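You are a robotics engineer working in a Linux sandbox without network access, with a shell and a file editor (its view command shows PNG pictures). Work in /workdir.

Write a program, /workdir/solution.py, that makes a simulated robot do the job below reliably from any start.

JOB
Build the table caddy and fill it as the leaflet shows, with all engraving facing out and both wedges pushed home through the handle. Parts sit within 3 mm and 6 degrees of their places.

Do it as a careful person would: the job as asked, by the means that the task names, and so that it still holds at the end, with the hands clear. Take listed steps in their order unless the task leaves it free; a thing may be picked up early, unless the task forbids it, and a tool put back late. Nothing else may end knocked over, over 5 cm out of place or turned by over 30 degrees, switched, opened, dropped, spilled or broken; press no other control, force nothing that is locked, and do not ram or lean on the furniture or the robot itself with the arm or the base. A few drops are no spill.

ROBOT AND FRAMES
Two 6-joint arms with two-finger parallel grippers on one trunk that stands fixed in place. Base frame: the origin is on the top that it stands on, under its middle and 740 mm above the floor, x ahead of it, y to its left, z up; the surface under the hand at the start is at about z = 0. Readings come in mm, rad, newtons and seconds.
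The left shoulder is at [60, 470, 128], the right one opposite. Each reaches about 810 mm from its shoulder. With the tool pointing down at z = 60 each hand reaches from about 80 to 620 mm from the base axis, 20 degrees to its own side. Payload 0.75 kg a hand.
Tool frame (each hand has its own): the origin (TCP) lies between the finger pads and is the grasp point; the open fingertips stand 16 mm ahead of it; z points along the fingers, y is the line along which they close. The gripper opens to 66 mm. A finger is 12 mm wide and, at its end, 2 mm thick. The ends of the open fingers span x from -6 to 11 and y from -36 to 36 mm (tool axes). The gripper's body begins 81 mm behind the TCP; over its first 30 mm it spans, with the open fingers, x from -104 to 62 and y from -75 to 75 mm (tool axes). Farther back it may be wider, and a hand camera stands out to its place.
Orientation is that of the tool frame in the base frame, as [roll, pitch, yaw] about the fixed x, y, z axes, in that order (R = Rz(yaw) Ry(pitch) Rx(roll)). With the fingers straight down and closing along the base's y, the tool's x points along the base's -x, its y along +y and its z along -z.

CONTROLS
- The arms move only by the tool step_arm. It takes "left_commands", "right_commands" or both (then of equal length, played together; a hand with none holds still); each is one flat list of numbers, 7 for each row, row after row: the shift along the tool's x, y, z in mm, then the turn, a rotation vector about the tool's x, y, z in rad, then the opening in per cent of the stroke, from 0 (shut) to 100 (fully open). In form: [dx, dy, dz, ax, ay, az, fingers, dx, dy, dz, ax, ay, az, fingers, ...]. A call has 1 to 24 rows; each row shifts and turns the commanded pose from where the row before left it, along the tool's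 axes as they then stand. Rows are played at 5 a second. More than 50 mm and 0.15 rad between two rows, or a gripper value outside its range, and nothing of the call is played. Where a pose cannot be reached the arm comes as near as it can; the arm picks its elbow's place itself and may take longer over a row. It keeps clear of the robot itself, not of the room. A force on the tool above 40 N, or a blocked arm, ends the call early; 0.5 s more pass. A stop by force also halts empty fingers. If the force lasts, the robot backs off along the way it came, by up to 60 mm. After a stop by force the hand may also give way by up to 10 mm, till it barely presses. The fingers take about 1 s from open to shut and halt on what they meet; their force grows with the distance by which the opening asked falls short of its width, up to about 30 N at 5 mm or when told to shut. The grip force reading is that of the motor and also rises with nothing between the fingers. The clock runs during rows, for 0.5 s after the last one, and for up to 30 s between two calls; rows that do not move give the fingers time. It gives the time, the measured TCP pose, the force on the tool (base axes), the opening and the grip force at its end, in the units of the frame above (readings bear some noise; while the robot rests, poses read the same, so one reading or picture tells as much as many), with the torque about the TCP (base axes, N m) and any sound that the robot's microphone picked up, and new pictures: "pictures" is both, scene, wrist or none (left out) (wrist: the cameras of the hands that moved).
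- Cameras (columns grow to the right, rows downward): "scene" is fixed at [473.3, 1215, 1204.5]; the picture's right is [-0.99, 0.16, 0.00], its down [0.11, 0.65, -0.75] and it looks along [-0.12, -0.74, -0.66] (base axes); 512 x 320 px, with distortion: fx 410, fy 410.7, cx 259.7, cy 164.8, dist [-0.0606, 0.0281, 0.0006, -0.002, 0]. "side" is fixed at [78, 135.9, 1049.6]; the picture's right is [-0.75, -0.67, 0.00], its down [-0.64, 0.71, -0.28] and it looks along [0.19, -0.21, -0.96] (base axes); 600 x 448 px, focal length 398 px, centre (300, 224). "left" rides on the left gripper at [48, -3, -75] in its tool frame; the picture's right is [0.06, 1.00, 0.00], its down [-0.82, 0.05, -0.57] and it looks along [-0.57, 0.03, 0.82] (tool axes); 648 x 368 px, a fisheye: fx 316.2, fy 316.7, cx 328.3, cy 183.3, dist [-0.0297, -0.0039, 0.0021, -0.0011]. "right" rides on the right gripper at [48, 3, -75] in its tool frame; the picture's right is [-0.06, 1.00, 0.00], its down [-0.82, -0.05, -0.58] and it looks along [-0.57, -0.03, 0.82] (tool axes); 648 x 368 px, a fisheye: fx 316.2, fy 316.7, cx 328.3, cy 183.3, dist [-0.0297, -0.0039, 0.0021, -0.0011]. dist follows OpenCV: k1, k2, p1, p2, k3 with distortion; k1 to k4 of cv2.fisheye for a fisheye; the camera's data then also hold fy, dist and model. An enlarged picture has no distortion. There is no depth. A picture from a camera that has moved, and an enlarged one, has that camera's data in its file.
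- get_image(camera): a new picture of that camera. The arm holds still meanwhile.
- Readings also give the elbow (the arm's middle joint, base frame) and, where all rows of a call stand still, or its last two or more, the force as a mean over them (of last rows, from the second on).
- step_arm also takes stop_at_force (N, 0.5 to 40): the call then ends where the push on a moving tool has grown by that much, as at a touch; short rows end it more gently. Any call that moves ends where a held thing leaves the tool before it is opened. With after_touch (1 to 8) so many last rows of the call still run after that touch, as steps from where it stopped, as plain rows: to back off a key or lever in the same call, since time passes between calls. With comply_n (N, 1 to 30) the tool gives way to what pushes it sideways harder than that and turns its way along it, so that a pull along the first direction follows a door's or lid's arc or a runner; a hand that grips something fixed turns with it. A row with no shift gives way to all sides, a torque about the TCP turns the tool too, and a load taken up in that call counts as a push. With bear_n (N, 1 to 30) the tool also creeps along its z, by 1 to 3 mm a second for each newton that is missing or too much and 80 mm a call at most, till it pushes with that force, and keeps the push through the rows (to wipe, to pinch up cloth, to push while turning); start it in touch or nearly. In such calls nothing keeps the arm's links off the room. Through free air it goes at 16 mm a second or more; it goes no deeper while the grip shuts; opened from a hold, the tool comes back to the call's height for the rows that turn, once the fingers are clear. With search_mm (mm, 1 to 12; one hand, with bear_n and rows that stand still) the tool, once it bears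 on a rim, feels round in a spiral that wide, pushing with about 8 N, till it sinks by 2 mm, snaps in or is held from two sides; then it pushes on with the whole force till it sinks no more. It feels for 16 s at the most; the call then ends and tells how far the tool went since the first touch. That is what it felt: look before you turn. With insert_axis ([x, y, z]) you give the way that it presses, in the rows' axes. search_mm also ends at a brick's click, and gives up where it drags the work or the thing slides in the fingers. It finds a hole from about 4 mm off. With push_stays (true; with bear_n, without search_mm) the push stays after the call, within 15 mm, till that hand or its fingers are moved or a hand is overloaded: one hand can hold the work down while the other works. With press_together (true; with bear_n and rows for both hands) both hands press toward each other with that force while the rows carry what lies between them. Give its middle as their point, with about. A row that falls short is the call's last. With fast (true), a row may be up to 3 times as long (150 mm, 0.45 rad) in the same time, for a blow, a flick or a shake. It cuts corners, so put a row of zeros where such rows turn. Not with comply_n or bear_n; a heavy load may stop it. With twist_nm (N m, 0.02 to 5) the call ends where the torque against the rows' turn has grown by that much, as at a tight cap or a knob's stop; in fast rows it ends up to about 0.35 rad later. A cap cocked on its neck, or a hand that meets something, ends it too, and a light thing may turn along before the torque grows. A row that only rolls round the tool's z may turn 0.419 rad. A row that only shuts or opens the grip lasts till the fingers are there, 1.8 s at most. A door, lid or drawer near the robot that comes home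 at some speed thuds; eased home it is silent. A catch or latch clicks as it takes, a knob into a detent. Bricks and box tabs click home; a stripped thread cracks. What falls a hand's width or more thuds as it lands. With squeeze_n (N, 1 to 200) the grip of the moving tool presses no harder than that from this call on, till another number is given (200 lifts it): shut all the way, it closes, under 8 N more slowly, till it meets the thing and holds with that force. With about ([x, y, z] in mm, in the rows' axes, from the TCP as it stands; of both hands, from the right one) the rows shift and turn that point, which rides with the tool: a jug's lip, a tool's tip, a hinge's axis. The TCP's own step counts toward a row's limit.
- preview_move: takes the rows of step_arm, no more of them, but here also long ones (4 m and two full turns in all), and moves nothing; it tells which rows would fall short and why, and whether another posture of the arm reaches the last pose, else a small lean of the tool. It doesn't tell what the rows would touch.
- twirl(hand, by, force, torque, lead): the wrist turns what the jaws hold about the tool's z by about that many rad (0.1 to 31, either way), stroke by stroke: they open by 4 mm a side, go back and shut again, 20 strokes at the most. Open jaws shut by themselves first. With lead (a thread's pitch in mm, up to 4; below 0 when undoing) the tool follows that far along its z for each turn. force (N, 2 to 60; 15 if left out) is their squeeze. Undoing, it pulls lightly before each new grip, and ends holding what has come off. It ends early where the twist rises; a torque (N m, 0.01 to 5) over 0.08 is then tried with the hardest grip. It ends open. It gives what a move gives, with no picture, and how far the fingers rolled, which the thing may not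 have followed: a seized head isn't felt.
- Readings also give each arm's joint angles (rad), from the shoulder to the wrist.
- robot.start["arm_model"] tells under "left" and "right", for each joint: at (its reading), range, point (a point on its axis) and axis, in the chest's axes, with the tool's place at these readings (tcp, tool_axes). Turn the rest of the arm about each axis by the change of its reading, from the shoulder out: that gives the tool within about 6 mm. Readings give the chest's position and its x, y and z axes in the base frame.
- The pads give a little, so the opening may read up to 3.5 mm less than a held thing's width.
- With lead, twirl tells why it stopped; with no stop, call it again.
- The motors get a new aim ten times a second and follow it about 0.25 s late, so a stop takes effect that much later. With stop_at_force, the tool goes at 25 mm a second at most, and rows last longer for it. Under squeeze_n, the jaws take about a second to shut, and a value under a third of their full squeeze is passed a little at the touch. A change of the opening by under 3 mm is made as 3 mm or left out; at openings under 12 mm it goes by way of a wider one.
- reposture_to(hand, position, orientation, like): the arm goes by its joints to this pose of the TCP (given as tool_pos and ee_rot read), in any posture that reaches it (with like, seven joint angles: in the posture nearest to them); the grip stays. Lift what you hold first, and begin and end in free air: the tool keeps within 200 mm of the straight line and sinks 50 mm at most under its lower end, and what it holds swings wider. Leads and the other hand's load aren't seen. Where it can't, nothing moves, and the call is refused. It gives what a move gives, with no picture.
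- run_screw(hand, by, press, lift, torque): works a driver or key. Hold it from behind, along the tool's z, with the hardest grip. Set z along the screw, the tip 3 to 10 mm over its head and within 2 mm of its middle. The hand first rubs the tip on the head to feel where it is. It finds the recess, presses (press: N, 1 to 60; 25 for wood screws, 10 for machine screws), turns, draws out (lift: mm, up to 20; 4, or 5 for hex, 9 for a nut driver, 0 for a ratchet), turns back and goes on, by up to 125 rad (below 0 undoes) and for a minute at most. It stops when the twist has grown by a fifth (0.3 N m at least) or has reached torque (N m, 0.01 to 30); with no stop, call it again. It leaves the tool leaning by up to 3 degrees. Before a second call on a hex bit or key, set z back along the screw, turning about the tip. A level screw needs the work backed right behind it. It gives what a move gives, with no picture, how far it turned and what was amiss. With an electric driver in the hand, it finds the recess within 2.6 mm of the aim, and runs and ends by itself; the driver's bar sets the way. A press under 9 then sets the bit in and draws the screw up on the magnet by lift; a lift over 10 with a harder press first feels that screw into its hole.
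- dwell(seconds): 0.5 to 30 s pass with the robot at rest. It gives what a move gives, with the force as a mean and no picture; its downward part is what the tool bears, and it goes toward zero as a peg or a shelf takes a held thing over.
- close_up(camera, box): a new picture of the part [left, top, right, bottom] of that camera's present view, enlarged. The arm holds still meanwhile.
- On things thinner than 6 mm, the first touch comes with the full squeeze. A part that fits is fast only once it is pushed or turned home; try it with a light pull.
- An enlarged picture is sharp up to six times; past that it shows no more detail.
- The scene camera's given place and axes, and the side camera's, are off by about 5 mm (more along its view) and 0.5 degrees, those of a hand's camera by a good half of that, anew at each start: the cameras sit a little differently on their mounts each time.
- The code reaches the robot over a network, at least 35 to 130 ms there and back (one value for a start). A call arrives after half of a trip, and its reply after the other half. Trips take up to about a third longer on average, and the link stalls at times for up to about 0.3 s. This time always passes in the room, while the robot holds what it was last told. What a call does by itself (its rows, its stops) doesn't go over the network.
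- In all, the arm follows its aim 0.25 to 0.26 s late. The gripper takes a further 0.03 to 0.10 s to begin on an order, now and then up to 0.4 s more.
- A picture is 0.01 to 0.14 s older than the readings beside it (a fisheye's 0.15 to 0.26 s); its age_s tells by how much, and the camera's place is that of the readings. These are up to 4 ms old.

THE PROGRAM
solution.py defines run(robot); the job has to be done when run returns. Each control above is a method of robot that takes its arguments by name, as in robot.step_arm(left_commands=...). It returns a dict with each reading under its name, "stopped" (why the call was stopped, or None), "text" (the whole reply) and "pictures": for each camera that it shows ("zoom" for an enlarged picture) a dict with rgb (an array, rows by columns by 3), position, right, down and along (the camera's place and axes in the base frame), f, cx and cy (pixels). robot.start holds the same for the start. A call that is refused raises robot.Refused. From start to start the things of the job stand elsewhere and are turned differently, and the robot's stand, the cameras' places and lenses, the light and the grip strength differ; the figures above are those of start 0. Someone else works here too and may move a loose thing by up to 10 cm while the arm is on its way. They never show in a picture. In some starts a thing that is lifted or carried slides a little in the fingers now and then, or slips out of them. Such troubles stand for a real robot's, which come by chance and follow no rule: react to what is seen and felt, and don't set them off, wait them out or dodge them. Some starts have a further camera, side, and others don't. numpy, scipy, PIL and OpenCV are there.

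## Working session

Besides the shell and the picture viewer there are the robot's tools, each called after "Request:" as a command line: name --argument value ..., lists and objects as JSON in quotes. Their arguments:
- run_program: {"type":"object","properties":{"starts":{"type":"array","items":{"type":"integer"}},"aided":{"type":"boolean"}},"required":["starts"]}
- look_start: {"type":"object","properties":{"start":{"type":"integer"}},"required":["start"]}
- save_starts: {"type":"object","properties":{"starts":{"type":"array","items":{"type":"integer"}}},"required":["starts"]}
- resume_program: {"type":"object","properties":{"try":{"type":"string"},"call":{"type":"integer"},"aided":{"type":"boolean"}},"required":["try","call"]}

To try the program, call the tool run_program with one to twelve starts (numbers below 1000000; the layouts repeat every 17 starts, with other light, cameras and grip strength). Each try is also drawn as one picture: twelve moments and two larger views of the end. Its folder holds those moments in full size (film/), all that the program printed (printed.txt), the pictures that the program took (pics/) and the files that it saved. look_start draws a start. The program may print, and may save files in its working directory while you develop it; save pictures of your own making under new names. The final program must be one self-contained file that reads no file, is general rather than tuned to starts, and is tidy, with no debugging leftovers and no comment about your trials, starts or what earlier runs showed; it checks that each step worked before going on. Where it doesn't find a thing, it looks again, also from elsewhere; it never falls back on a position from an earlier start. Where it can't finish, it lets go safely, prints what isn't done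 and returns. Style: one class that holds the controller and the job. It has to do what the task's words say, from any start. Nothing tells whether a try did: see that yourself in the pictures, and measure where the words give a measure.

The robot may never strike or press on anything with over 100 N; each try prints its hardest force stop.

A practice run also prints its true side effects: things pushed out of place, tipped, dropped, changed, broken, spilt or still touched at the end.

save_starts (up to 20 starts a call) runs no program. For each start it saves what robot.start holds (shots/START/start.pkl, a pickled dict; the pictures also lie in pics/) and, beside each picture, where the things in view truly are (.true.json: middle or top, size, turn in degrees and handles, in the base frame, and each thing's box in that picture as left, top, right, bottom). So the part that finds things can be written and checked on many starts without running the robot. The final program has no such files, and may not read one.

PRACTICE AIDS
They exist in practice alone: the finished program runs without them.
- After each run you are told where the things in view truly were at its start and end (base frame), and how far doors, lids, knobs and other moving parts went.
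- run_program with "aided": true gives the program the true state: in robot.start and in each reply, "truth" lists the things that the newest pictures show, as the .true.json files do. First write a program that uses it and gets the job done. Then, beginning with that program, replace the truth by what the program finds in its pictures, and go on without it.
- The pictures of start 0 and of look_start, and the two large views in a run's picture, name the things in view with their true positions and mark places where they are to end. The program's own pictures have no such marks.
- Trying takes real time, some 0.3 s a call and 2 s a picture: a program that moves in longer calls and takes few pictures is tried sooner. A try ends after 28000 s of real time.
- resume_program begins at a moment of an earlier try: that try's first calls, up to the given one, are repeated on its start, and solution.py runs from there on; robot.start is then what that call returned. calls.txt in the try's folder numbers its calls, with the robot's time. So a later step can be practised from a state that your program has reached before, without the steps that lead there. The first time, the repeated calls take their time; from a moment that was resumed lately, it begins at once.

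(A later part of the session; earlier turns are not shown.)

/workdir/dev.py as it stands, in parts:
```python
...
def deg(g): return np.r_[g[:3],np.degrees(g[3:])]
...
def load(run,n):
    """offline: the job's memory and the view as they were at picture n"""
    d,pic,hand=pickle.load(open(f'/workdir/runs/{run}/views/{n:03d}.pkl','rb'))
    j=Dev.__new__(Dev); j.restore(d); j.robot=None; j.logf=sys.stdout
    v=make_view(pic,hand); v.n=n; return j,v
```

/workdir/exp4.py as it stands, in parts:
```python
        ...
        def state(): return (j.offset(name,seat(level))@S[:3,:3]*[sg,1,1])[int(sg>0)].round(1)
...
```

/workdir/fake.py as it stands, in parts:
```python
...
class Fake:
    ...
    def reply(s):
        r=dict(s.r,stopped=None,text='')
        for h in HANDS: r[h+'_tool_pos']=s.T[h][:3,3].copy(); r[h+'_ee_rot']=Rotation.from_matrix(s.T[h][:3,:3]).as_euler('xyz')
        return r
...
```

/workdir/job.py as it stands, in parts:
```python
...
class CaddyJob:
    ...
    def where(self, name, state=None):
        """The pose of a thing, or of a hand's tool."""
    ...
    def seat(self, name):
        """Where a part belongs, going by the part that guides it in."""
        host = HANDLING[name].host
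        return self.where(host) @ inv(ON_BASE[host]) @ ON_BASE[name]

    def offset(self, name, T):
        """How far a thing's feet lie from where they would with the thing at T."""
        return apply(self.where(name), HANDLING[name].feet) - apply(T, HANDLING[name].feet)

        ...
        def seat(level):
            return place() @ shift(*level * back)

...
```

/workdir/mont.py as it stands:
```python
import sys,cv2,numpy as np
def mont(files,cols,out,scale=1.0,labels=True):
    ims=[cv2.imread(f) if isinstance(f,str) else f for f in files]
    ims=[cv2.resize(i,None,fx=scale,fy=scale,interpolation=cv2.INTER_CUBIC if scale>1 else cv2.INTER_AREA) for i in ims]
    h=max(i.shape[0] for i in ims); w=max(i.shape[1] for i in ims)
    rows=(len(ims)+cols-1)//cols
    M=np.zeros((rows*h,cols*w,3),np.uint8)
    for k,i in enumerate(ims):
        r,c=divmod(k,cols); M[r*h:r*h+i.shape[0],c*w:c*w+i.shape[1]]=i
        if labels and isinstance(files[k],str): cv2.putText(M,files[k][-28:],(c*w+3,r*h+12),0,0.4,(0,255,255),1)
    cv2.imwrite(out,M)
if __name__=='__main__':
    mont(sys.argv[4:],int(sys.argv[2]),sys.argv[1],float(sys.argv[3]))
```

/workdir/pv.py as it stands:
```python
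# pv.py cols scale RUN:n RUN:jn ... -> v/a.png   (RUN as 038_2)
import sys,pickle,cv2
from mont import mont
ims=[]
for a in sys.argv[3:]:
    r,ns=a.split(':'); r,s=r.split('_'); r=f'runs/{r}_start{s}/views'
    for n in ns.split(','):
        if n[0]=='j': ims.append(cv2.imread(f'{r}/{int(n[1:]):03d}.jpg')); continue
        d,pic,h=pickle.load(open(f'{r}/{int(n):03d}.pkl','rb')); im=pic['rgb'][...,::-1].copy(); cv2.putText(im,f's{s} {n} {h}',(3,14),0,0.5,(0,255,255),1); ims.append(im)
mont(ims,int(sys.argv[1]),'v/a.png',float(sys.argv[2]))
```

```bash
cd /workdir && awk '/HOME salt/{f=1} f{print} /HOME pepper/{exit}' runs/071_start158/log.txt | grep -v '   run\|  miss\|realign' | cut -c1-210 | head -150
```

```text
[1484] HOME salt
[1484] MARK salt call 846
[1502] watch right [-28, 42, 285, 0] True got -28 45 270
[1502] fit 302 right rough {'pepper': (0.97, 124)} 0.23s
[1502] CHECK pepper 0 True [ 423.1 -434.8   44.1] n [ 0. -0.  1.]
[1509] watch left [-71, 18, 285, 0] True got -66 17 298
[1509] fit 303 left rough {'base': (1.0, 88), 'handle': (0.94, 64), 'first wedge': (0.96, 38), 'second wedge': (0.93, 14), 'deck': (0.92, 326)} 0.45s
[1509] CHECK base 0 True [212.   -0.7   5. ] n [-0.  0.  1.]
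[1509] GRASP none right pepper 0 0.0s
[1509] GRASP right pepper 9.7 w 34 at [ 0. -0. 66.] skew [0. 0. 0.] q [  5.   8. 109.   0.  63.   1.] [ 80.  32.  69.  -0.  79. -59.] z [-0.  0. -1.] [ 0. -0. -1.] 0.6s
[1514] approach right pepper [ 423. -435.   66.] z [-0.  0. -1.] y [-0.07  1.    0.  ]
[1516] fit 304 right rough {'pepper': (0.77, 123)} 0.23s
[1516] fit 304 right rough {'pepper': (0.78, 123)} 0.10s
[1524] fit 305 right rough {'pepper': (0.91, 123)} 0.15s
[1528] SEIZED right pepper opening 32.8
[1530] MARK held_pepper call 865
[1548] watch left [-140, 50, 320] True got -139 51 317
[1548] fit 306 right rough {'second wedge': (0.82, 22), 'deck': (0.94, 180), 'pepper': (0.9, 91)} 0.50s
[1548] fit 307 left rough {'base': (1.0, 182), 'handle': (0.95, 85), 'second end wall': (1.0, 30), 'first wedge': (0.99, 36), 'second wedge': (0.99, 36), 'deck': (0.95, 396), 'pepper': (0.79, 62)} 0.69s
[1558] watch left [-50, 50, 320] True got -50 50 319
[1558] fit 308 right  {'second wedge': (0.81, 21), 'deck': (0.94, 180), 'pepper': (0.88, 91)} 0.14s
[1558] fit 309 left  {'base': (0.99, 288), 'handle': (0.96, 67), 'first end wall': (1.0, 22), 'second end wall': (1.0, 43), 'first wedge': (0.99, 36), 'second wedge': (1.0, 30), 'deck': (0.97, 408), 'pepper': (
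[1567] fit 310 right  {'second wedge': (0.95, 19), 'deck': (0.93, 163), 'pepper': (0.94, 84)} 0.13s
[1567] fit 311 left  {'base': (0.99, 288), 'handle': (0.97, 59), 'first end wall': (1.0, 24), 'second end wall': (1.0, 43), 'first wedge': (0.99, 36), 'second wedge': (0.98, 31), 'deck': (0.97, 393), 'pepper': 
[1573] fit 312 right  {'second wedge': (0.9, 21), 'deck': (0.94, 164), 'pepper': (0.88, 84)} 0.14s
[1573] fit 313 left  {'base': (0.99, 288), 'handle': (0.99, 61), 'first end wall': (1.0, 24), 'second end wall': (1.0, 43), 'first wedge': (0.99, 36), 'second wedge': (0.99, 32), 'deck': (0.97, 396), 'pepper': 
[1577] fit 314 right  {'second wedge': (0.95, 19), 'deck': (0.93, 164), 'pepper': (0.91, 84)} 0.12s
[1577] fit 315 left  {'base': (0.99, 289), 'handle': (0.99, 62), 'first end wall': (1.0, 24), 'second end wall': (1.0, 43), 'first wedge': (0.99, 36), 'second wedge': (0.99, 32), 'deck': (0.97, 396), 'pepper': 
[1580] fit 316 right rough {'second wedge': (0.89, 19), 'deck': (0.93, 158), 'pepper': (0.94, 82)} 0.48s
[1580] fit 317 left rough {'base': (0.99, 288), 'handle': (0.98, 57), 'first end wall': (1.0, 24), 'second end wall': (1.0, 43), 'near long wall': (1.0, 8), 'first wedge': (0.99, 36), 'second wedge': (0.99, 32)
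[1580] ENTER pepper 55.6 0.0 False [-1.3 -1.6 -0.7] F [-1.4, -5.4, 5.1]
[1585] fit 318 right  {'second wedge': (0.89, 19), 'deck': (0.93, 160), 'pepper': (0.92, 83)} 0.14s
[1585] fit 319 left  {'base': (0.99, 289), 'handle': (0.98, 60), 'first end wall': (1.0, 24), 'second end wall': (1.0, 43), 'first wedge': (0.99, 36), 'second wedge': (0.99, 32), 'deck': (0.97, 395), 'pepper': 
[1591] fit 320 right  {'second wedge': (1.0, 21), 'deck': (0.93, 163), 'pepper': (0.93, 86)} 0.13s
[1591] fit 321 left  {'base': (0.99, 289), 'handle': (0.97, 64), 'first end wall': (1.0, 22), 'second end wall': (1.0, 43), 'first wedge': (0.99, 36), 'second wedge': (0.99, 32), 'deck': (0.97, 398), 'pepper': 
[1600] fit 322 right  {'second wedge': (0.95, 19), 'deck': (0.93, 165), 'pepper': (0.95, 85)} 0.12s
[1600] fit 323 left  {'base': (0.99, 289), 'handle': (0.97, 63), 'first end wall': (1.0, 22), 'second end wall': (1.0, 43), 'first wedge': (0.99, 36), 'second wedge': (0.99, 32), 'deck': (0.97, 398), 'pepper': 
[1604] fit 324 right rough {'second wedge': (0.95, 19), 'deck': (0.94, 159), 'pepper': (0.91, 82)} 0.50s
[1604] fit 325 left rough {'base': (0.99, 289), 'handle': (0.98, 60), 'first end wall': (1.0, 22), 'second end wall': (1.0, 43), 'first wedge': (0.99, 36), 'second wedge': (0.99, 32), 'deck': (0.97, 394), 'pepp
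[1604] fit 325 left rough {'base': (0.99, 289), 'handle': (0.97, 60), 'first end wall': (1.0, 22), 'second end wall': (1.0, 43), 'first wedge': (0.99, 36), 'second wedge': (0.99, 32), 'deck': (0.97, 395), 'pepp
[1604] ENTER pepper 55.6 -0.0 False [-1.3 -2.2 -0.2] F [-2.3, -6.3, 5.4]
[1617] fit 326 right  {'second wedge': (0.95, 19), 'deck': (0.93, 165), 'pepper': (0.93, 86)} 0.13s
[1617] fit 327 left  {'base': (0.99, 289), 'handle': (0.97, 63), 'first end wall': (1.0, 22), 'second end wall': (1.0, 43), 'first wedge': (0.99, 36), 'second wedge': (0.99, 32), 'deck': (0.97, 398), 'pepper': 
[1617] fit 327 left rough {'base': (0.99, 289), 'handle': (0.97, 63), 'first end wall': (1.0, 22), 'second end wall': (1.0, 43), 'first wedge': (0.99, 36), 'second wedge': (0.99, 32), 'deck': (0.97, 399), 'pepp
[1621] fit 328 right  {'second wedge': (0.95, 19), 'deck': (0.93, 162), 'pepper': (0.92, 83)} 0.09s
[1621] fit 329 left  {'base': (0.99, 289), 'handle': (0.97, 63), 'first end wall': (1.0, 22), 'second end wall': (1.0, 43), 'first wedge': (0.99, 36), 'second wedge': (0.99, 32), 'deck': (0.97, 396), 'pepper': 
[1624] fit 330 right  {'second wedge': (0.91, 22), 'deck': (0.94, 166), 'pepper': (0.92, 86)} 0.14s
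[1624] fit 331 left  {'base': (0.99, 289), 'handle': (0.97, 64), 'first end wall': (1.0, 22), 'second end wall': (1.0, 43), 'first wedge': (0.99, 36), 'second wedge': (0.99, 32), 'deck': (0.97, 400), 'pepper': 
[1628] fit 332 right rough {'second wedge': (0.91, 22), 'deck': (0.94, 163), 'pepper': (0.92, 84)} 0.46s
[1628] fit 333 left rough {'base': (0.98, 289), 'handle': (0.97, 62), 'first end wall': (1.0, 22), 'second end wall': (1.0, 43), 'first wedge': (0.99, 36), 'second wedge': (0.97, 33), 'deck': (0.97, 398), 'pepp
[1628] ENTER pepper 55.6 0.0 False [-0.5 -3.7 -0.1] F [-1.9, -4.3, 6.4]
[1635] fit 334 right  {'second wedge': (0.9, 21), 'deck': (0.93, 166), 'pepper': (0.93, 86)} 0.11s
[1635] fit 335 left  {'base': (0.98, 289), 'handle': (0.97, 64), 'first end wall': (1.0, 22), 'second end wall': (1.0, 43), 'first wedge': (0.99, 36), 'second wedge': (0.99, 32), 'deck': (0.97, 398), 'pepper': 
[1638] fit 336 right  {'second wedge': (0.95, 21), 'deck': (0.94, 166), 'pepper': (0.94, 84)} 0.11s
[1638] fit 337 left  {'base': (0.99, 289), 'handle': (0.97, 63), 'first end wall': (1.0, 22), 'second end wall': (1.0, 43), 'first wedge': (0.99, 36), 'second wedge': (0.99, 32), 'deck': (0.97, 398), 'pepper': 
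[1644] fit 338 right  {'second wedge': (0.89, 19), 'deck': (0.93, 164), 'pepper': (0.92, 83)} 0.10s
[1644] fit 339 left  {'base': (0.99, 289), 'handle': (0.97, 63), 'first end wall': (1.0, 22), 'second end wall': (1.0, 43), 'first wedge': (0.99, 36), 'second wedge': (0.99, 32), 'deck': (0.97, 398), 'pepper': 
[1648] fit 340 right rough {'second wedge': (0.9, 20), 'deck': (0.93, 160), 'pepper': (0.91, 81)} 0.46s
[1648] fit 341 left rough {'base': (0.99, 289), 'handle': (0.97, 60), 'first end wall': (1.0, 22), 'second end wall': (1.0, 43), 'first wedge': (0.99, 36), 'second wedge': (0.99, 32), 'deck': (0.97, 393), 'pepp
[1648] ENTER pepper 55.6 -0.0 False [-0.5 -2.6 -0.5] F [-2.4, -6.1, 4.3]
[1659] watch left [-140, 50, 320] True got -140 50 316
[1659] fit 342 right rough {'second wedge': (0.9, 20), 'deck': (0.94, 183), 'pepper': (0.84, 90)} 0.47s
[1659] fit 343 left rough {'base': (1.0, 169), 'handle': (0.94, 89), 'second end wall': (1.0, 28), 'first wedge': (0.99, 36), 'second wedge': (0.99, 36), 'deck': (0.95, 377), 'pepper': (0.83, 59)} 0.55s
[1669] watch left [-50, 50, 320] True got -50 50 316
[1669] fit 344 right  {'second wedge': (0.9, 20), 'deck': (0.94, 185), 'pepper': (0.85, 92)} 0.18s
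[1669] fit 345 left  {'base': (0.99, 289), 'handle': (0.95, 70), 'first end wall': (1.0, 22), 'second end wall': (1.0, 42), 'first wedge': (0.97, 36), 'second wedge': (0.99, 32), 'deck': (0.97, 423), 'pepper': 
[1678] fit 346 right  {'second wedge': (0.9, 21), 'deck': (0.94, 163), 'pepper': (0.91, 85)} 0.08s
[1678] fit 347 left  {'base': (0.99, 289), 'handle': (0.95, 62), 'first end wall': (1.0, 22), 'second end wall': (1.0, 42), 'first wedge': (0.99, 36), 'second wedge': (0.99, 32), 'deck': (0.97, 394), 'pepper': 
[1682] fit 348 right  {'second wedge': (0.9, 21), 'deck': (0.94, 164), 'pepper': (0.93, 86)} 0.13s
[1682] fit 349 left  {'base': (0.99, 289), 'handle': (0.97, 61), 'first end wall': (1.0, 22), 'second end wall': (1.0, 42), 'first wedge': (0.97, 36), 'second wedge': (0.99, 32), 'deck': (0.97, 394), 'pepper': 
[1685] fit 350 right  {'second wedge': (0.9, 21), 'deck': (0.93, 163), 'pepper': (0.94, 86)} 0.12s
[1685] fit 351 left  {'base': (0.99, 289), 'handle': (0.97, 61), 'first end wall': (1.0, 21), 'second end wall': (1.0, 42), 'first wedge': (0.96, 36), 'second wedge': (0.99, 32), 'deck': (0.97, 393), 'pepper': 
[1689] fit 352 right rough {'second wedge': (0.9, 21), 'deck': (0.94, 163), 'pepper': (0.89, 81)} 0.48s
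[1689] fit 353 left rough {'base': (0.99, 289), 'handle': (0.97, 59), 'first end wall': (1.0, 20), 'second end wall': (1.0, 42), 'first wedge': (0.97, 36), 'second wedge': (0.99, 32), 'deck': (0.97, 390), 'pepp
[1689] ENTER pepper 55.6 0.0 False [-2.2 -1.9 -0.4] F [-1.5, -6.7, 5.9]
[1696] fit 354 right  {'second wedge': (0.85, 20), 'deck': (0.93, 166), 'pepper': (0.88, 80)} 0.12s
[1696] fit 355 left  {'base': (0.99, 289), 'handle': (0.96, 59), 'first end wall': (1.0, 20), 'second end wall': (1.0, 43), 'first wedge': (0.97, 36), 'second wedge': (0.99, 32), 'deck': (0.97, 393), 'pepper': 
[1705] fit 356 right  {'second wedge': (0.9, 20), 'deck': (0.93, 168), 'pepper': (0.92, 77)} 0.12s
[1705] fit 357 left  {'base': (0.99, 289), 'handle': (0.97, 60), 'first end wall': (1.0, 20), 'second end wall': (1.0, 43), 'first wedge': (0.97, 36), 'second wedge': (0.98, 31), 'deck': (0.97, 392), 'pepper': 
[1714] fit 358 right  {'second wedge': (0.9, 20), 'deck': (0.93, 168), 'pepper': (0.92, 80)} 0.13s
[1714] fit 359 left  {'base': (0.99, 289), 'handle': (0.97, 60), 'first end wall': (1.0, 20), 'second end wall': (1.0, 43), 'first wedge': (0.96, 36), 'second wedge': (0.98, 31), 'deck': (0.97, 392), 'pepper': 
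[1718] fit 360 right rough {'second wedge': (0.91, 22), 'deck': (0.93, 164), 'pepper': (0.93, 78)} 0.49s
[1718] fit 361 left rough {'base': (0.98, 289), 'handle': (0.97, 57), 'first end wall': (1.0, 20), 'second end wall': (1.0, 43), 'first wedge': (0.96, 36), 'second wedge': (0.98, 31), 'deck': (0.97, 389), 'pepp
[1718] ENTER pepper 55.6 -0.0 False [-0.5 -3.1 -0.5] F [-0.9, 0.9, 7.2]
[1722] fit 362 right  {'second wedge': (0.85, 20), 'deck': (0.93, 168), 'pepper': (0.88, 81)} 0.12s
[1722] fit 363 left  {'base': (0.99, 289), 'handle': (0.96, 61), 'first end wall': (1.0, 20), 'second end wall': (1.0, 43), 'first wedge': (0.99, 36), 'second wedge': (0.99, 32), 'deck': (0.97, 394), 'pepper': 
[1731] fit 364 right  {'second wedge': (0.95, 19), 'deck': (0.93, 168), 'pepper': (0.89, 81)} 0.08s
[1731] fit 365 left  {'base': (0.99, 289), 'handle': (0.96, 61), 'first end wall': (1.0, 20), 'second end wall': (1.0, 43), 'first wedge': (0.99, 36), 'second wedge': (0.99, 32), 'deck': (0.97, 393), 'pepper': 
[1734] fit 366 right  {'second wedge': (0.9, 21), 'deck': (0.93, 167), 'pepper': (0.89, 78)} 0.12s
[1734] fit 367 left  {'base': (0.98, 289), 'handle': (0.97, 60), 'first end wall': (1.0, 20), 'second end wall': (1.0, 43), 'first wedge': (0.97, 36), 'second wedge': (1.0, 30), 'deck': (0.97, 390), 'pepper': (
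[1739] fit 368 right rough {'second wedge': (0.9, 21), 'deck': (0.93, 163), 'pepper': (0.94, 74)} 0.47s
[1739] fit 369 left rough {'base': (0.99, 289), 'handle': (0.96, 55), 'first end wall': (1.0, 20), 'second end wall': (1.0, 43), 'first wedge': (0.97, 36), 'second wedge': (1.0, 30), 'deck': (0.97, 384), 'peppe
[1739] ENTER pepper 55.6 0.0 False [ 0.1 -1.9 -1.3] F [-2.1, -4.3, 4.9]
[1746] fit 370 right  {'second wedge': (0.91, 22), 'deck': (0.93, 166), 'pepper': (0.9, 81)} 0.13s
[1746] fit 371 left  {'base': (0.99, 289), 'handle': (0.97, 61), 'first end wall': (1.0, 20), 'second end wall': (1.0, 43), 'first wedge': (0.99, 36), 'second wedge': (0.99, 32), 'deck': (0.97, 393), 'pepper': 
[1749] fit 372 right  {'second wedge': (0.91, 22), 'deck': (0.93, 169), 'pepper': (0.9, 86)} 0.12s
[1749] fit 373 left  {'base': (0.99, 289), 'handle': (0.97, 63), 'first end wall': (1.0, 20), 'second end wall': (1.0, 43), 'first wedge': (0.97, 36), 'second wedge': (0.99, 32), 'deck': (0.97, 395), 'pepper': 
[1756] fit 374 right  {'second wedge': (0.85, 20), 'deck': (0.93, 166), 'pepper': (0.88, 81)} 0.12s
[1756] fit 375 left  {'base': (0.99, 289), 'handle': (0.97, 60), 'first end wall': (1.0, 20), 'second end wall': (1.0, 43), 'first wedge': (0.97, 36), 'second wedge': (0.98, 31), 'deck': (0.97, 391), 'pepper': 
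[1760] fit 376 right rough {'second wedge': (0.9, 20), 'deck': (0.93, 160), 'pepper': (0.92, 78)} 0.37s
[1760] fit 377 left rough {'base': (0.98, 289), 'handle': (0.97, 59), 'first end wall': (1.0, 20), 'second end wall': (1.0, 43), 'first wedge': (0.97, 36), 'second wedge': (0.99, 32), 'deck': (0.97, 389), 'pepp
[1760] ENTER pepper 55.6 -0.0 False [-0.6 -2.5 -0.9] F [-1.2, -3.0, 6.9]
[1773] watch left [-140, 50, 320] True got -140 50 316
[1773] fit 378 right rough {'second wedge': (0.95, 22), 'deck': (0.94, 184), 'pepper': (0.85, 92)} 0.40s
[1773] fit 379 left rough {'base': (0.99, 162), 'handle': (0.94, 92), 'second end wall': (1.0, 28), 'first wedge': (0.99, 36), 'second wedge': (0.97, 36), 'deck': (0.94, 379), 'pepper': (0.76, 68)} 0.65s
[1773] fit 379 left rough {'base': (0.99, 162), 'handle': (0.94, 92), 'second end wall': (1.0, 28), 'first wedge': (0.99, 36), 'second wedge': (0.97, 36), 'deck': (0.94, 381), 'pepper': (1.0, 67)} 0.36s
[1786] watch left [-50, 50, 320] True got -50 50 320
[1786] fit 380 right  {'second wedge': (0.95, 22), 'deck': (0.94, 186), 'pepper': (0.74, 95)} 0.14s
[1786] fit 380 right rough {'second wedge': (0.95, 22), 'deck': (0.93, 188), 'pepper': (0.9, 91)} 0.48s
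[1786] fit 381 left  {'base': (0.99, 289), 'handle': (0.81, 66), 'first end wall': (1.0, 14), 'second end wall': (1.0, 42), 'first wedge': (0.99, 36), 'second wedge': (0.99, 32), 'deck': (0.97, 422), 'pepper': 
[1793] fit 382 right  {'second wedge': (0.95, 22), 'deck': (0.95, 166), 'pepper': (0.93, 87)} 0.14s
[1793] fit 383 left  {'base': (1.0, 289), 'handle': (0.79, 62), 'first end wall': (1.0, 16), 'second end wall': (1.0, 42), 'first wedge': (0.99, 36), 'second wedge': (0.99, 32), 'deck': (0.97, 391), 'pepper': (
[1793] fit 383 left rough {'base': (1.0, 289), 'handle': (0.8, 62), 'first end wall': (1.0, 16), 'second end wall': (1.0, 42), 'first wedge': (0.99, 36), 'second wedge': (0.97, 33), 'deck': (0.97, 391), 'pepper
[1803] fit 384 right  {'second wedge': (0.95, 21), 'deck': (0.94, 165), 'pepper': (0.92, 85)} 0.14s
[1803] fit 385 left  {'base': (1.0, 289), 'handle': (0.86, 62), 'first end wall': (1.0, 18), 'second end wall': (1.0, 42), 'first wedge': (0.99, 36), 'second wedge': (0.97, 33), 'deck': (0.97, 392), 'pepper': (
[1809] fit 386 right  {'second wedge': (0.95, 21), 'deck': (0.94, 169), 'pepper': (0.9, 85)} 0.13s
[1809] fit 387 left  {'base': (0.99, 289), 'handle': (0.84, 63), 'first end wall': (1.0, 20), 'second end wall': (1.0, 42), 'first wedge': (0.99, 36), 'second wedge': (0.97, 34), 'deck': (0.97, 396), 'pepper': 
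[1813] fit 388 right rough {'second wedge': (0.91, 23), 'deck': (0.94, 164), 'pepper': (0.92, 82)} 0.41s
[1813] fit 389 left rough {'base': (0.99, 289), 'handle': (0.83, 60), 'first end wall': (1.0, 20), 'second end wall': (1.0, 42), 'first wedge': (0.99, 36), 'second wedge': (0.97, 34), 'deck': (0.97, 390), 'pepp
[1813] ENTER pepper 55.6 0.0 False [-1.  -2.4 -0.2] F [-1.2, -6.0, 5.7]
[1820] fit 390 right  {'second wedge': (0.95, 22), 'deck': (0.94, 166), 'pepper': (0.88, 82)} 0.12s
[1820] fit 391 left  {'base': (0.99, 289), 'handle': (0.92, 63), 'first end wall': (1.0, 20), 'second end wall': (1.0, 42), 'first wedge': (0.99, 36), 'second wedge': (0.97, 33), 'deck': (0.97, 395), 'pepper': 
[1823] fit 392 right  {'second wedge': (0.91, 22), 'deck': (0.94, 166), 'pepper': (0.92, 82)} 0.15s
[1823] fit 393 left  {'base': (0.99, 289), 'handle': (0.87, 62), 'first end wall': (1.0, 22), 'second end wall': (1.0, 42), 'first wedge': (0.99, 36), 'second wedge': (0.99, 32), 'deck': (0.97, 396), 'pepper': 
[1827] fit 394 right  {'second wedge': (0.91, 22), 'deck': (0.94, 167), 'pepper': (0.86, 84)} 0.08s
[1827] fit 395 left  {'base': (0.99, 289), 'handle': (0.93, 62), 'first end wall': (1.0, 22), 'second end wall': (1.0, 42), 'first wedge': (0.99, 36), 'second wedge': (0.99, 32), 'deck': (0.97, 397), 'pepper': 
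[1830] fit 396 right rough {'second wedge': (0.95, 22), 'deck': (0.94, 161), 'pepper': (0.88, 82)} 0.46s
[1830] fit 397 left rough {'base': (0.99, 289), 'handle': (0.89, 60), 'first end wall': (1.0, 22), 'second end wall': (1.0, 42), 'first wedge': (0.99, 36), 'second wedge': (0.99, 32), 'deck': (0.97, 391), 'pepp
[1830] ENTER pepper 55.6 -0.0 False [-0.7 -2.8 -0.1] F [0.1, -1.3, 7.5]
[1834] fit 398 right  {'second wedge': (0.95, 19), 'deck': (0.92, 164), 'pepper': (0.87, 81)} 0.13s
[1834] fit 399 left  {'base': (0.99, 289), 'handle': (0.93, 61), 'first end wall': (1.0, 22), 'second end wall': (1.0, 42), 'first wedge': (0.99, 36), 'second wedge': (0.99, 32), 'deck': (0.97, 393), 'pepper': 
[1838] fit 400 right  {'second wedge': (0.95, 19), 'deck': (0.93, 167), 'pepper': (0.92, 83)} 0.13s
[1838] fit 401 left  {'base': (0.99, 289), 'handle': (0.89, 61), 'first end wall': (1.0, 22), 'second end wall': (1.0, 42), 'first wedge': (0.99, 36), 'second wedge': (0.99, 32), 'deck': (0.97, 394), 'pepper': 
[1841] fit 402 right  {'second wedge': (0.95, 19), 'deck': (0.93, 164), 'pepper': (0.91, 82)} 0.14s
[1841] fit 403 left  {'base': (0.99, 289), 'handle': (0.9, 60), 'first end wall': (1.0, 22), 'second end wall': (1.0, 42), 'first wedge': (0.99, 36), 'second wedge': (0.99, 32), 'deck': (0.97, 393), 'pepper': (
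[1844] fit 404 right rough {'second wedge': (0.9, 20), 'deck': (0.93, 164), 'pepper': (0.88, 81)} 0.38s
[1844] fit 405 left rough {'base': (0.98, 289), 'handle': (0.91, 58), 'first end wall': (1.0, 22), 'second end wall': (1.0, 42), 'first wedge': (0.97, 36), 'second wedge': (0.99, 32), 'deck': (0.97, 393), 'pepp
[1844] ENTER pepper 55.6 0.0 False [-0.8 -3.7 -0.1] F [-1.8, -8.3, 4.3]
[1852] fit 406 right  {'second wedge': (0.85, 20), 'deck': (0.93, 164), 'pepper': (0.94, 78)} 0.12s
[1852] fit 407 left  {'base': (0.99, 289), 'handle': (0.91, 59), 'first end wall': (1.0, 22), 'second end wall': (1.0, 42), 'first wedge': (0.99, 36), 'second wedge': (1.0, 30), 'deck': (0.97, 392), 'pepper': (
[1855] fit 408 right  {'second wedge': (0.85, 20), 'deck': (0.93, 165), 'pepper': (0.92, 76)} 0.12s
[1855] fit 409 left  {'base': (0.99, 289), 'handle': (0.9, 59), 'first end wall': (1.0, 22), 'second end wall': (1.0, 42), 'first wedge': (0.99, 36), 'second wedge': (1.0, 30), 'deck': (0.97, 394), 'pepper': (0
[1858] fit 410 right  {'second wedge': (0.85, 20), 'deck': (0.93, 164), 'pepper': (0.93, 76)} 0.13s
[1858] fit 411 left  {'base': (0.99, 289), 'handle': (0.87, 59), 'first end wall': (1.0, 22), 'second end wall': (1.0, 42), 'first wedge': (0.99, 36), 'second wedge': (1.0, 30), 'deck': (0.97, 396), 'pepper': (
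[1862] fit 412 right rough {'second wedge': (0.85, 20), 'deck': (0.93, 161), 'pepper': (0.91, 77)} 0.47s
[1862] fit 413 left rough {'base': (0.99, 289), 'handle': (0.92, 54), 'first end wall': (1.0, 22), 'second end wall': (1.0, 42), 'first wedge': (0.99, 36), 'second wedge': (1.0, 30), 'deck': (0.97, 390), 'peppe
[1862] ENTER pepper 55.6 -0.0 False [-0.9 -1.8 -0.4] F [-1.6, -5.3, 4.9]
[1865] NOTE the pepper doesn't go in | RuntimeError step set_in set_in
[1865] MARK trouble1080 call 1080
[1884] fit 414 right rough {'pepper': (0.81, 121)} 0.22s
```

```bash
cd /workdir && awk '/HOME salt/{f=1} f{print} /HOME pepper/{exit}' runs/071_start158/log.txt | grep '   run\|  miss\|ENTER\|SINK' | cut -c1-170 | sed -n '1,32p'; awk '/HOME salt/{f=1} f{print} /HOME pepper/{exit}' runs/071_start158/log.txt | grep 'ENTER\|SINK\|GRASP r' | tail -16 | cut -c1-200; python3 pv.py 2 1.3 071_158:j315,j317,j314,j316
```

```text
[1521]    run right err [-1.71  1.66 -2.53] [-0.13  0.34  0.22] q [ 0.34  0.1   0.38 -0.1  -0.13  0.15] F [0.4, 1.0, 1.7]
[1521]       miss 2.42
[1524]    run right err [-0.2   0.52 -0.53] [-0.08  0.05 -0.2 ] q [ 0.13  0.05  0.05 -0.08 -0.03  0.35] F [1.0, 1.0, 2.5]
[1524]       miss 0.54
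[1524]       miss 0.8
[1562]    run right err [-3.08  0.21 -5.62] [-0.74 -0.31  0.05] q [ 0.51  0.53  0.19 -0.4  -0.02  0.45] F [0.6, 0.5, 1.6]
[1562]       miss 2.54
[1564]    run right err [ 0.04 -0.89 -2.03] [-0.19  0.06 -0.06] q [-0.03 -0.04  0.46  0.03 -0.23  0.03] F [0.4, -0.1, 1.2]
[1564]       miss 0.91
[1567]    run right err [0.82 0.3  0.25] [ 0.11  0.26 -0.12] q [-0.19  0.05 -0.14  0.27  0.02 -0.08] F [-0.5, 0.8, 2.0]
[1567]       miss 0.61
[1567]       miss 1.79
[1571]    run right err [1.17 0.26 0.94] [ 0.11  0.06 -0.13] q [-0.16  0.03 -0.23  0.08  0.1  -0.04] F [-0.9, 0.2, 1.7]
[1571]       miss 1.1
[1573]    run right err [ 0.27 -0.14 -0.17] [-0.03  0.17  0.04] q [-0.1   0.02 -0.01  0.16  0.03 -0.14] F [0.5, 1.0, 1.7]
[1573]       miss 0.16
[1573]       miss 2.5
[1577]    run right err [0.04 0.47 0.89] [-0.15  0.1   0.03] q [-0.02  0.27 -0.62  0.07  0.52 -0.07] F [-0.4, 0.7, 1.1]
[1577]       miss 0.3
[1577]       miss 2.44
[1580] ENTER pepper 55.6 0.0 False [-1.3 -1.6 -0.7] F [-1.4, -5.4, 5.1]
[1585]    run right err [-0.16  0.32 -1.44] [-0.21  0.27  0.02] q [-0.07  0.3  -0.23  0.23  0.18 -0.1 ] F [-0.4, 2.0, 1.7]
[1585]       miss 0.55
[1585]       miss 2.46
[1588]    run right err [-0.48 -0.17  0.22] [-0.06  0.15 -0.06] q [-0.01  0.01 -0.07  0.14  0.14  0.05] F [-0.2, 1.6, 2.4]
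[1588]       miss 0.75
[1591]    run right err [ 0.12 -0.26  0.03] [ 0.03  0.08 -0.11] q [-0.05 -0.07  0.12  0.09 -0.06  0.06] F [-0.7, 2.1, 1.2]
[1591]       miss 0.22
[1591]       miss 2.73
[1595]    run right err [ 0.96  0.75 -0.15] [ 0.07  0.11 -0.07] q [-0.14  0.18 -0.28  0.12  0.04 -0.07] F [-0.3, -1.3, 0.5]
[1595]       miss 1.17
[1597]    run right err [-0.11 -1.24 -1.15] [-0.2   0.03  0.16] q [-0.01 -0.14  0.45 -0.   -0.12 -0.16] F [-1.0, -4.5, -0.2]
[1862] ENTER pepper 55.6 -0.0 False [-0.9 -1.8 -0.4] F [-1.6, -5.3, 4.9]
[1893] ENTER pepper 16 0.0 True [-1.6  0.  -5.8] F [0.2, 0.1, 1.6]
[1894] SINK pepper 10 True [-0.4  0.7 -1.8] F [1.0, 0.1, 1.6] base [212.  -1. 180.]
[1896] SINK pepper 0 True [-0.9  0.6 -0.5] F [-0.5, 0.8, 5.5] base [212.  -1. 180.]
[1912] GRASP right pepper 9.8 w 34 at [ 0.  0. 66.] skew [0. 0. 0.] q [  5.   7. 110.   0.  63.   5.] [ 80.  32.  69.  -0.  79. -59.] z [-0.  0. -1.] [ 0. -0. -1.] 0.7s
[1987] ENTER pepper 55.6 0.0 False [-2.6 -2.  -0.4] F [-0.7, 0.1, 7.4]
[2004] ENTER pepper 55.6 -0.0 False [-1.2 -1.8 -0.5] F [-1.3, -6.3, 6.4]
[2028] ENTER pepper 55.6 0.0 False [-0.7 -2.  -0.4] F [-0.2, 1.7, 8.2]
[2044] ENTER pepper 55.6 -0.0 False [ 2.2 -6.9  0.6] F [0.6, 0.0, 7.6]
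[2088] ENTER pepper 55.6 0.0 False [-2.9  0.3  0. ] F [-1.8, -5.8, 5.7]
[2107] ENTER pepper 55.6 -0.0 False [-1.3 -1.6 -0.5] F [-0.5, -0.2, 7.5]
[2128] ENTER pepper 55.6 0.0 False [-0.6 -2.8 -0.6] F [-1.8, -5.7, 6.1]
[2147] ENTER pepper 55.6 -0.0 False [-0.5 -2.8 -0.4] F [-1.8, -6.1, 5.0]
[2188] ENTER pepper 55.6 0.0 True [-0.7 -1.5 -2.7] F [-0.7, -4.0, -0.6]
[2192] SINK pepper 49.6 True [-0.3  0.  -1.3] F [-0.8, -3.2, 0.1] base [ 211.   -1. -180.]
[2202] SINK pepper 0 True [-0.3 -0.2  1.2] F [0.3, 1.9, 6.6] base [ 212.   -1. -180.]
```

View /workdir/v/a.png

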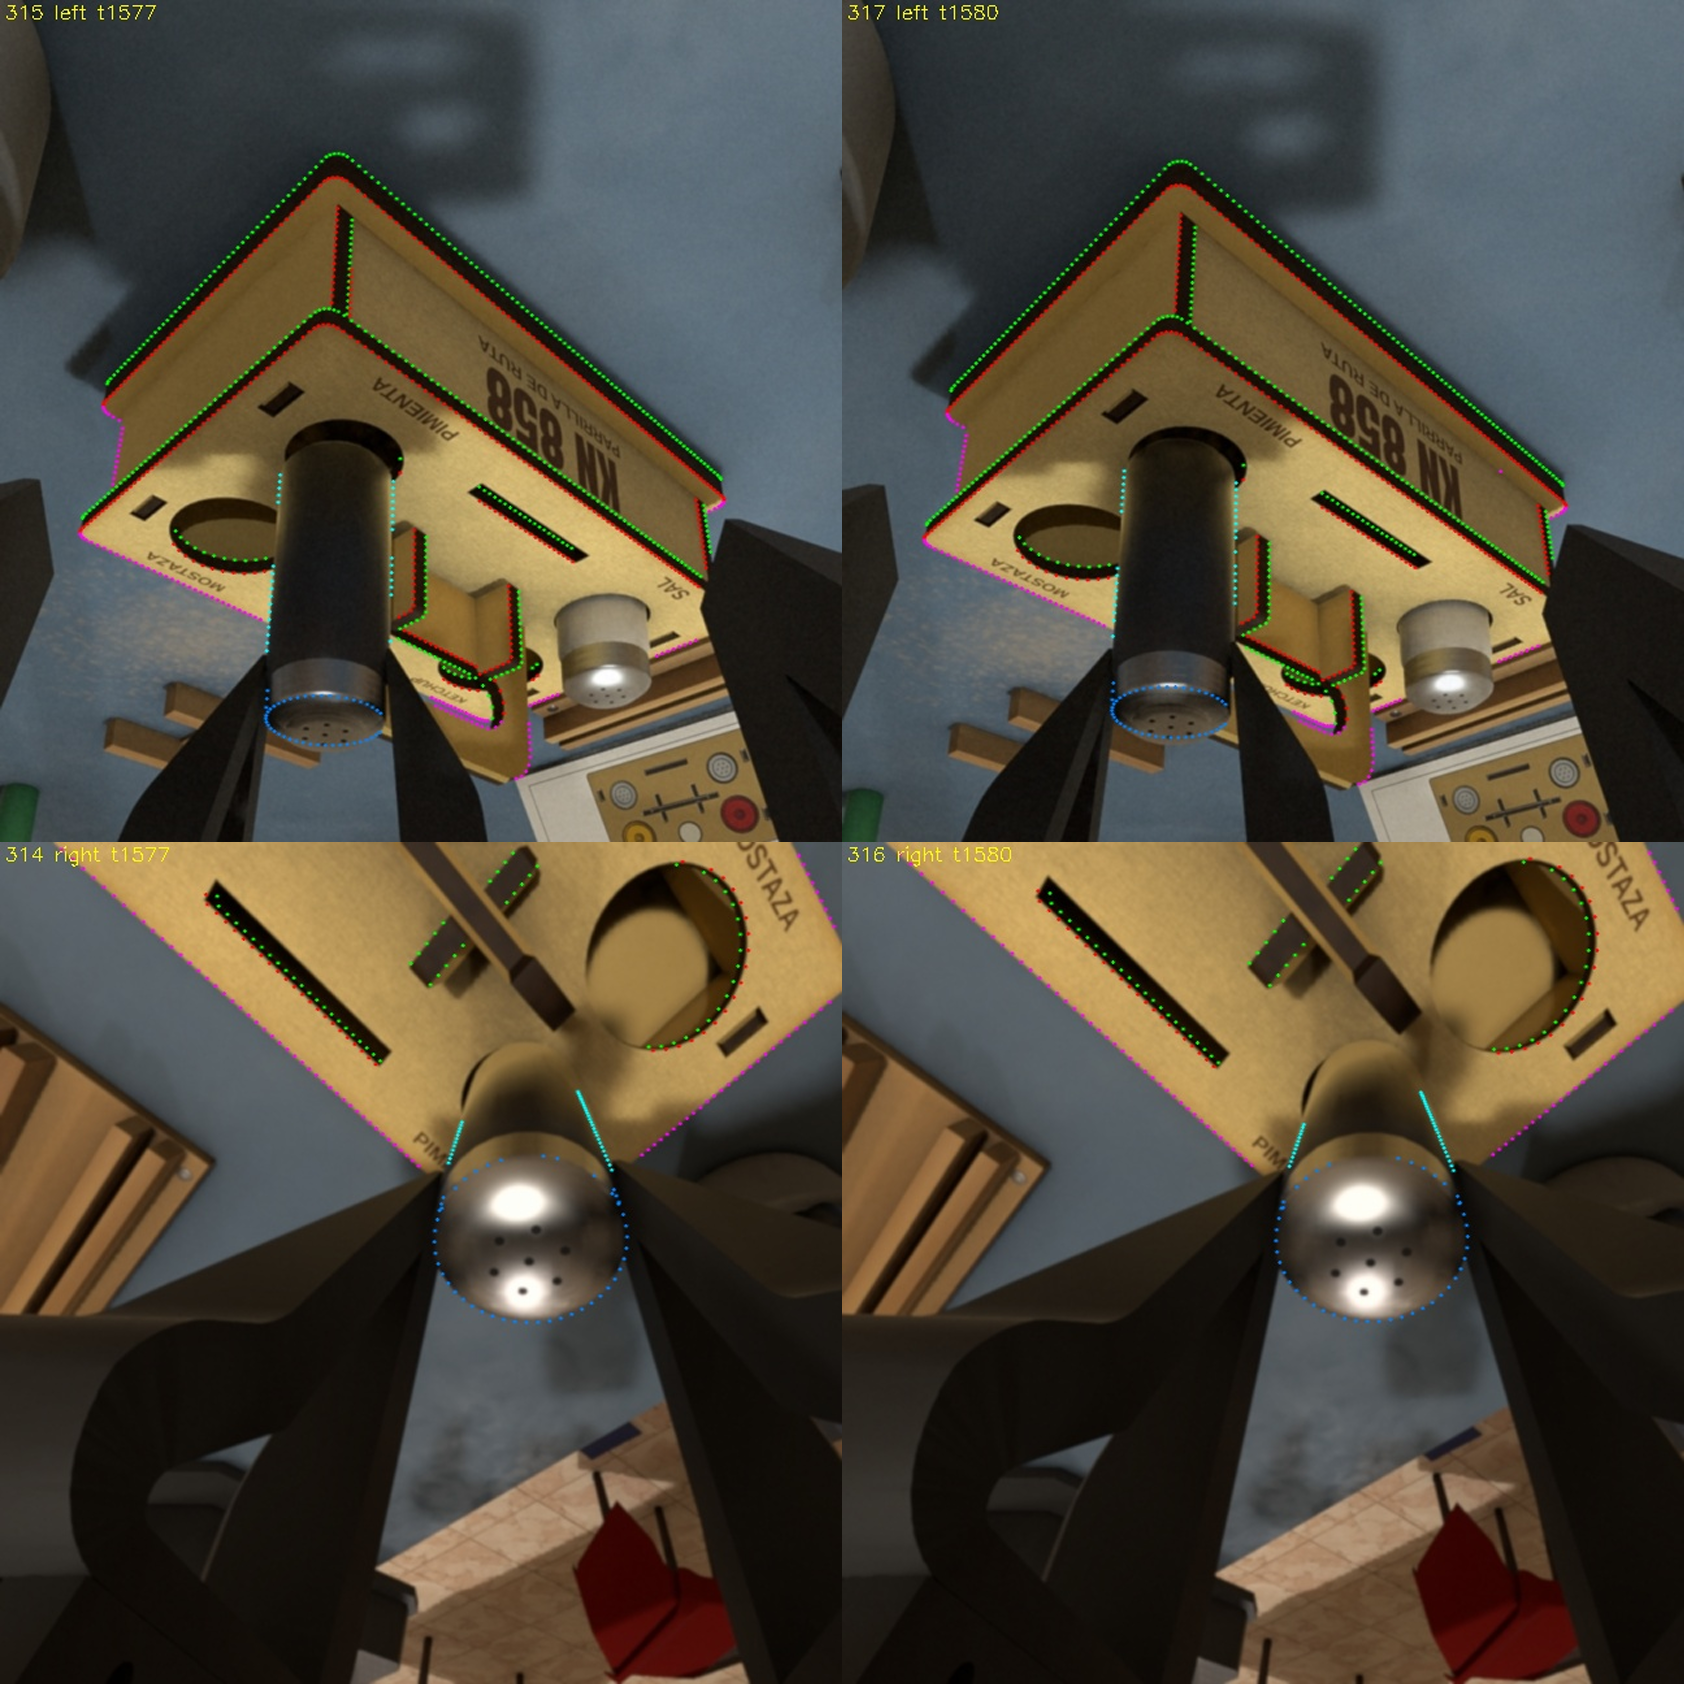

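```bash
cd /workdir && cat > t1.py <<'E'
from dev import *
import sys
run,name=sys.argv[1],sys.argv[2]
for n in range(int(sys.argv[3]),int(sys.argv[4])):
    j,v=load(run,n); hand=j.things[name].parent
    print(n,v.hand,'t',round(j.reply['time']),'off',j.offset(name,j.seat(name)).mean(0).round(1),'read',j.read[hand][:3,3].round(1),'aim',j.aim[hand][:3,3].round(1),'tool',j.where(hand)[:3,3].round(1),'play',deg(j.state[j.slots[hand+' play']]).round(1),'own',deg(j.state[j.slots[name]]).round(1),'base',j.where('base')[:2,3].round(1))
E
python3 t1.py 071_start158 pepper 308 334
```

```text
308 right t 1558 off [-0.7 -1.  72.6] read [147.   25.2 162. ] aim [146.2  28.2 170.9] tool [145.2  25.7 163.5] play [ 0.2 -0.5 -0.3  0.  -0.1  0. ] own [ 1.7 -2.8  0.6 -1.9 -1.6  0.1] base [211.8  -1. ]
309 left t 1558 off [-0.3 -0.7 72.8] read [147.   25.2 162. ] aim [146.2  28.2 170.9] tool [145.2  25.7 163.6] play [ 0.2 -0.5 -0.4 -0.  -0.1  0. ] own [ 1.3 -3.1  0.5 -2.2 -1.4  0.1] base [211.8  -1. ]
310 right t 1567 off [-0.5 -1.4 58.6] read [145.   25.3 148.3] aim [147.9  27.3 154.6] tool [143.1  26.  149.8] play [ 0.1 -0.5 -0.3 -0.  -0.1  0. ] own [ 1.3 -3.   0.2 -2.  -1.3  0.1] base [211.7  -1. ]
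311 left t 1567 off [-1.  -1.  58.7] read [145.   25.3 148.3] aim [147.9  27.3 154.6] tool [143.1  26.  150. ] play [ 0.  -0.5 -0.4 -0.1 -0.1  0. ] own [ 1.5 -3.2  0.1 -2.1 -1.4  0.1] base [211.8  -1. ]
312 right t 1573 off [-0.9 -2.2 58.5] read [144.6  24.4 148.2] aim [147.7  26.9 154.3] tool [142.9  25.1 149.9] play [ 0.  -0.6 -0.4 -0.1 -0.1  0. ] own [ 1.6 -3.2  0.  -2.1 -1.4  0.1] base [211.8  -1. ]
313 left t 1573 off [-1.  -1.9 58.5] read [144.6  24.4 148.2] aim [147.7  26.9 154.3] tool [142.9  25.1 149.9] play [ 0.1 -0.6 -0.5 -0.1 -0.1  0. ] own [ 1.8 -3.5 -0.  -2.2 -1.5  0.1] base [211.7  -1.1]
314 right t 1577 off [-1.1 -1.7 59.2] read [144.3  24.7 149. ] aim [147.7  26.7 154.3] tool [142.6  25.5 150.7] play [ 0.1 -0.7 -0.4 -0.1 -0.1  0. ] own [ 1.8 -3.5 -0.1 -2.2 -1.5  0.1] base [211.7  -1.1]
315 left t 1577 off [-1.4 -1.4 59.2] read [144.3  24.7 149. ] aim [147.7  26.7 154.3] tool [142.6  25.6 150.8] play [ 0.  -0.7 -0.5 -0.1 -0.1  0. ] own [ 1.9 -3.6 -0.1 -2.2 -1.5  0.1] base [211.8  -1.2]
316 right t 1580 off [-1.5 -1.1 54.7] read [144.3  25.3 144.6] aim [147.8  27.1 145.5] tool [142.6  26.2 146.3] play [-0.  -0.7 -0.5 -0.1 -0.1  0. ] own [ 1.9 -3.6 -0.2 -2.2 -1.5  0.1] base [211.8  -1.2]
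317 left t 1580 off [-1.8 -1.5 54.4] read [144.3  25.3 144.6] aim [147.8  27.1 145.5] tool [142.6  26.2 146.4] play [ 0.  -0.7 -0.5 -0.1 -0.1  0. ] own [ 2.4 -3.4 -0.6 -2.  -1.8  0.1] base [211.7  -0.9]
318 right t 1585 off [-1.5 -1.8 56.4] read [144.   24.9 146.1] aim [147.5  26.8 154.3] tool [142.3  25.7 147.9] play [ 0.1 -0.7 -0.5 -0.1 -0.1  0. ] own [ 2.  -3.3 -0.1 -2.  -1.6  0.1] base [211.7  -1. ]
319 left t 1585 off [-1.7 -1.4 56.5] read [144.   24.9 146.1] aim [147.5  26.8 154.3] tool [142.3  25.8 148.2] play [ 0.  -0.7 -0.8 -0.1 -0.1  0. ] own [ 2.1 -3.4 -0.3 -2.  -1.7  0.1] base [211.8  -1.2]
320 right t 1591 off [-1.3 -2.  58.7] read [144.3  23.9 148.4] aim [148.   26.4 154.2] tool [142.6  24.7 150.4] play [ 0.  -0.6 -0.7 -0.1 -0.1  0. ] own [ 2.2 -3.3 -0.4 -1.9 -1.7  0.1] base [211.8  -1.2]
321 left t 1591 off [-1.  -2.2 58.6] read [144.3  23.9 148.4] aim [148.   26.4 154.2] tool [142.7  24.7 150.4] play [ 0.1 -0.7 -0.7 -0.1 -0.1  0. ] own [ 2.3 -3.4 -0.4 -2.  -1.8  0.1] base [211.5  -1.1]
322 right t 1600 off [-1.4 -1.2 59. ] read [143.7  24.9 148.8] aim [147.3  26.8 154.9] tool [142.1  25.7 150.8] play [ 0.2 -0.7 -0.7 -0.1 -0.1  0. ] own [ 2.2 -3.4 -0.4 -2.  -1.7  0.1] base [211.5  -1.1]
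323 left t 1600 off [-1.6 -0.9 59. ] read [143.7  24.9 148.8] aim [147.3  26.8 154.9] tool [142.   25.7 150.9] play [ 0.1 -0.7 -0.7 -0.1 -0.1  0. ] own [ 2.3 -3.4 -0.5 -2.  -1.8  0.1] base [211.6  -1.3]
324 right t 1604 off [-1.2 -2.1 55.2] read [144.2  24.6 144.9] aim [147.3  27.2 146. ] tool [142.5  25.4 146.9] play [ 0.1 -0.7 -0.7 -0.1 -0.1  0. ] own [ 2.2 -3.4 -0.4 -2.  -1.8  0.1] base [211.6  -1.3]
325 left t 1604 off [-1.9 -2.1 55. ] read [144.2  24.6 144.9] aim [147.3  27.2 146. ] tool [142.5  25.4 146.9] play [ 0.1 -0.7 -0.7 -0.1 -0.1  0. ] own [ 2.6 -3.5 -0.5 -2.1 -2.   0.1] base [212.   -1.2]
326 right t 1617 off [-1.2 -1.6 58.9] read [144.1  24.6 148.4] aim [147.7  26.9 154.6] tool [142.4  25.4 150.4] play [ 0.1 -0.6 -0.7 -0.1 -0.1  0. ] own [ 2.1 -3.4 -0.2 -2.  -1.7  0.1] base [211.9  -1.2]
327 left t 1617 off [-1.4 -1.3 58.9] read [144.1  24.6 148.4] aim [147.7  26.9 154.6] tool [142.4  25.4 150.4] play [ 0.1 -0.6 -0.7 -0.1 -0.1  0. ] own [ 2.3 -3.5 -0.2 -2.1 -1.9  0.1] base [211.9  -1.3]
328 right t 1621 off [-0.7 -1.8 58.2] read [144.7  24.2 147.9] aim [147.9  26.7 154.8] tool [142.9  25.1 149.9] play [-0.1 -0.6 -0.7 -0.1 -0.1  0. ] own [ 2.3 -3.4 -0.3 -2.  -1.8  0.1] base [211.8  -1.2]
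329 left t 1621 off [-0.8 -1.2 58.2] read [144.7  24.2 147.9] aim [147.9  26.7 154.8] tool [142.9  25.2 150. ] play [-0.1 -0.7 -0.8 -0.1 -0.1  0. ] own [ 2.4 -3.5 -0.4 -2.  -1.9  0.1] base [211.8  -1.6]
330 right t 1624 off [-0.7 -2.  58.5] read [144.9  23.6 148.1] aim [147.9  26.4 154.7] tool [143.   24.5 150.2] play [-0.2 -0.7 -0.8 -0.1 -0.1  0. ] own [ 2.4 -3.5 -0.3 -2.  -1.9  0.1] base [211.8  -1.4]
331 left t 1624 off [-0.9 -2.7 58.4] read [144.9  23.6 148.1] aim [147.9  26.4 154.7] tool [143.   24.4 150.2] play [-0.1 -0.6 -0.8 -0.1 -0.1  0. ] own [ 2.5 -3.5 -0.4 -2.1 -2.   0.1] base [211.9  -0.9]
332 right t 1628 off [-0.9 -3.8 55.5] read [144.8  23.1 145.2] aim [147.9  26.7 146.6] tool [142.9  23.9 147.2] play [-0.1 -0.5 -0.8 -0.1 -0.1  0. ] own [ 2.4 -3.5 -0.4 -2.1 -1.9  0.1] base [211.8  -1. ]
333 left t 1628 off [-1.2 -3.6 55.4] read [144.8  23.1 145.2] aim [147.9  26.7 146.6] tool [142.9  24.  147.2] play [-0.1 -0.5 -0.7 -0.1 -0.1  0. ] own [ 2.8 -3.7 -0.4 -2.3 -2.3  0.1] base [211.7  -1. ]
```

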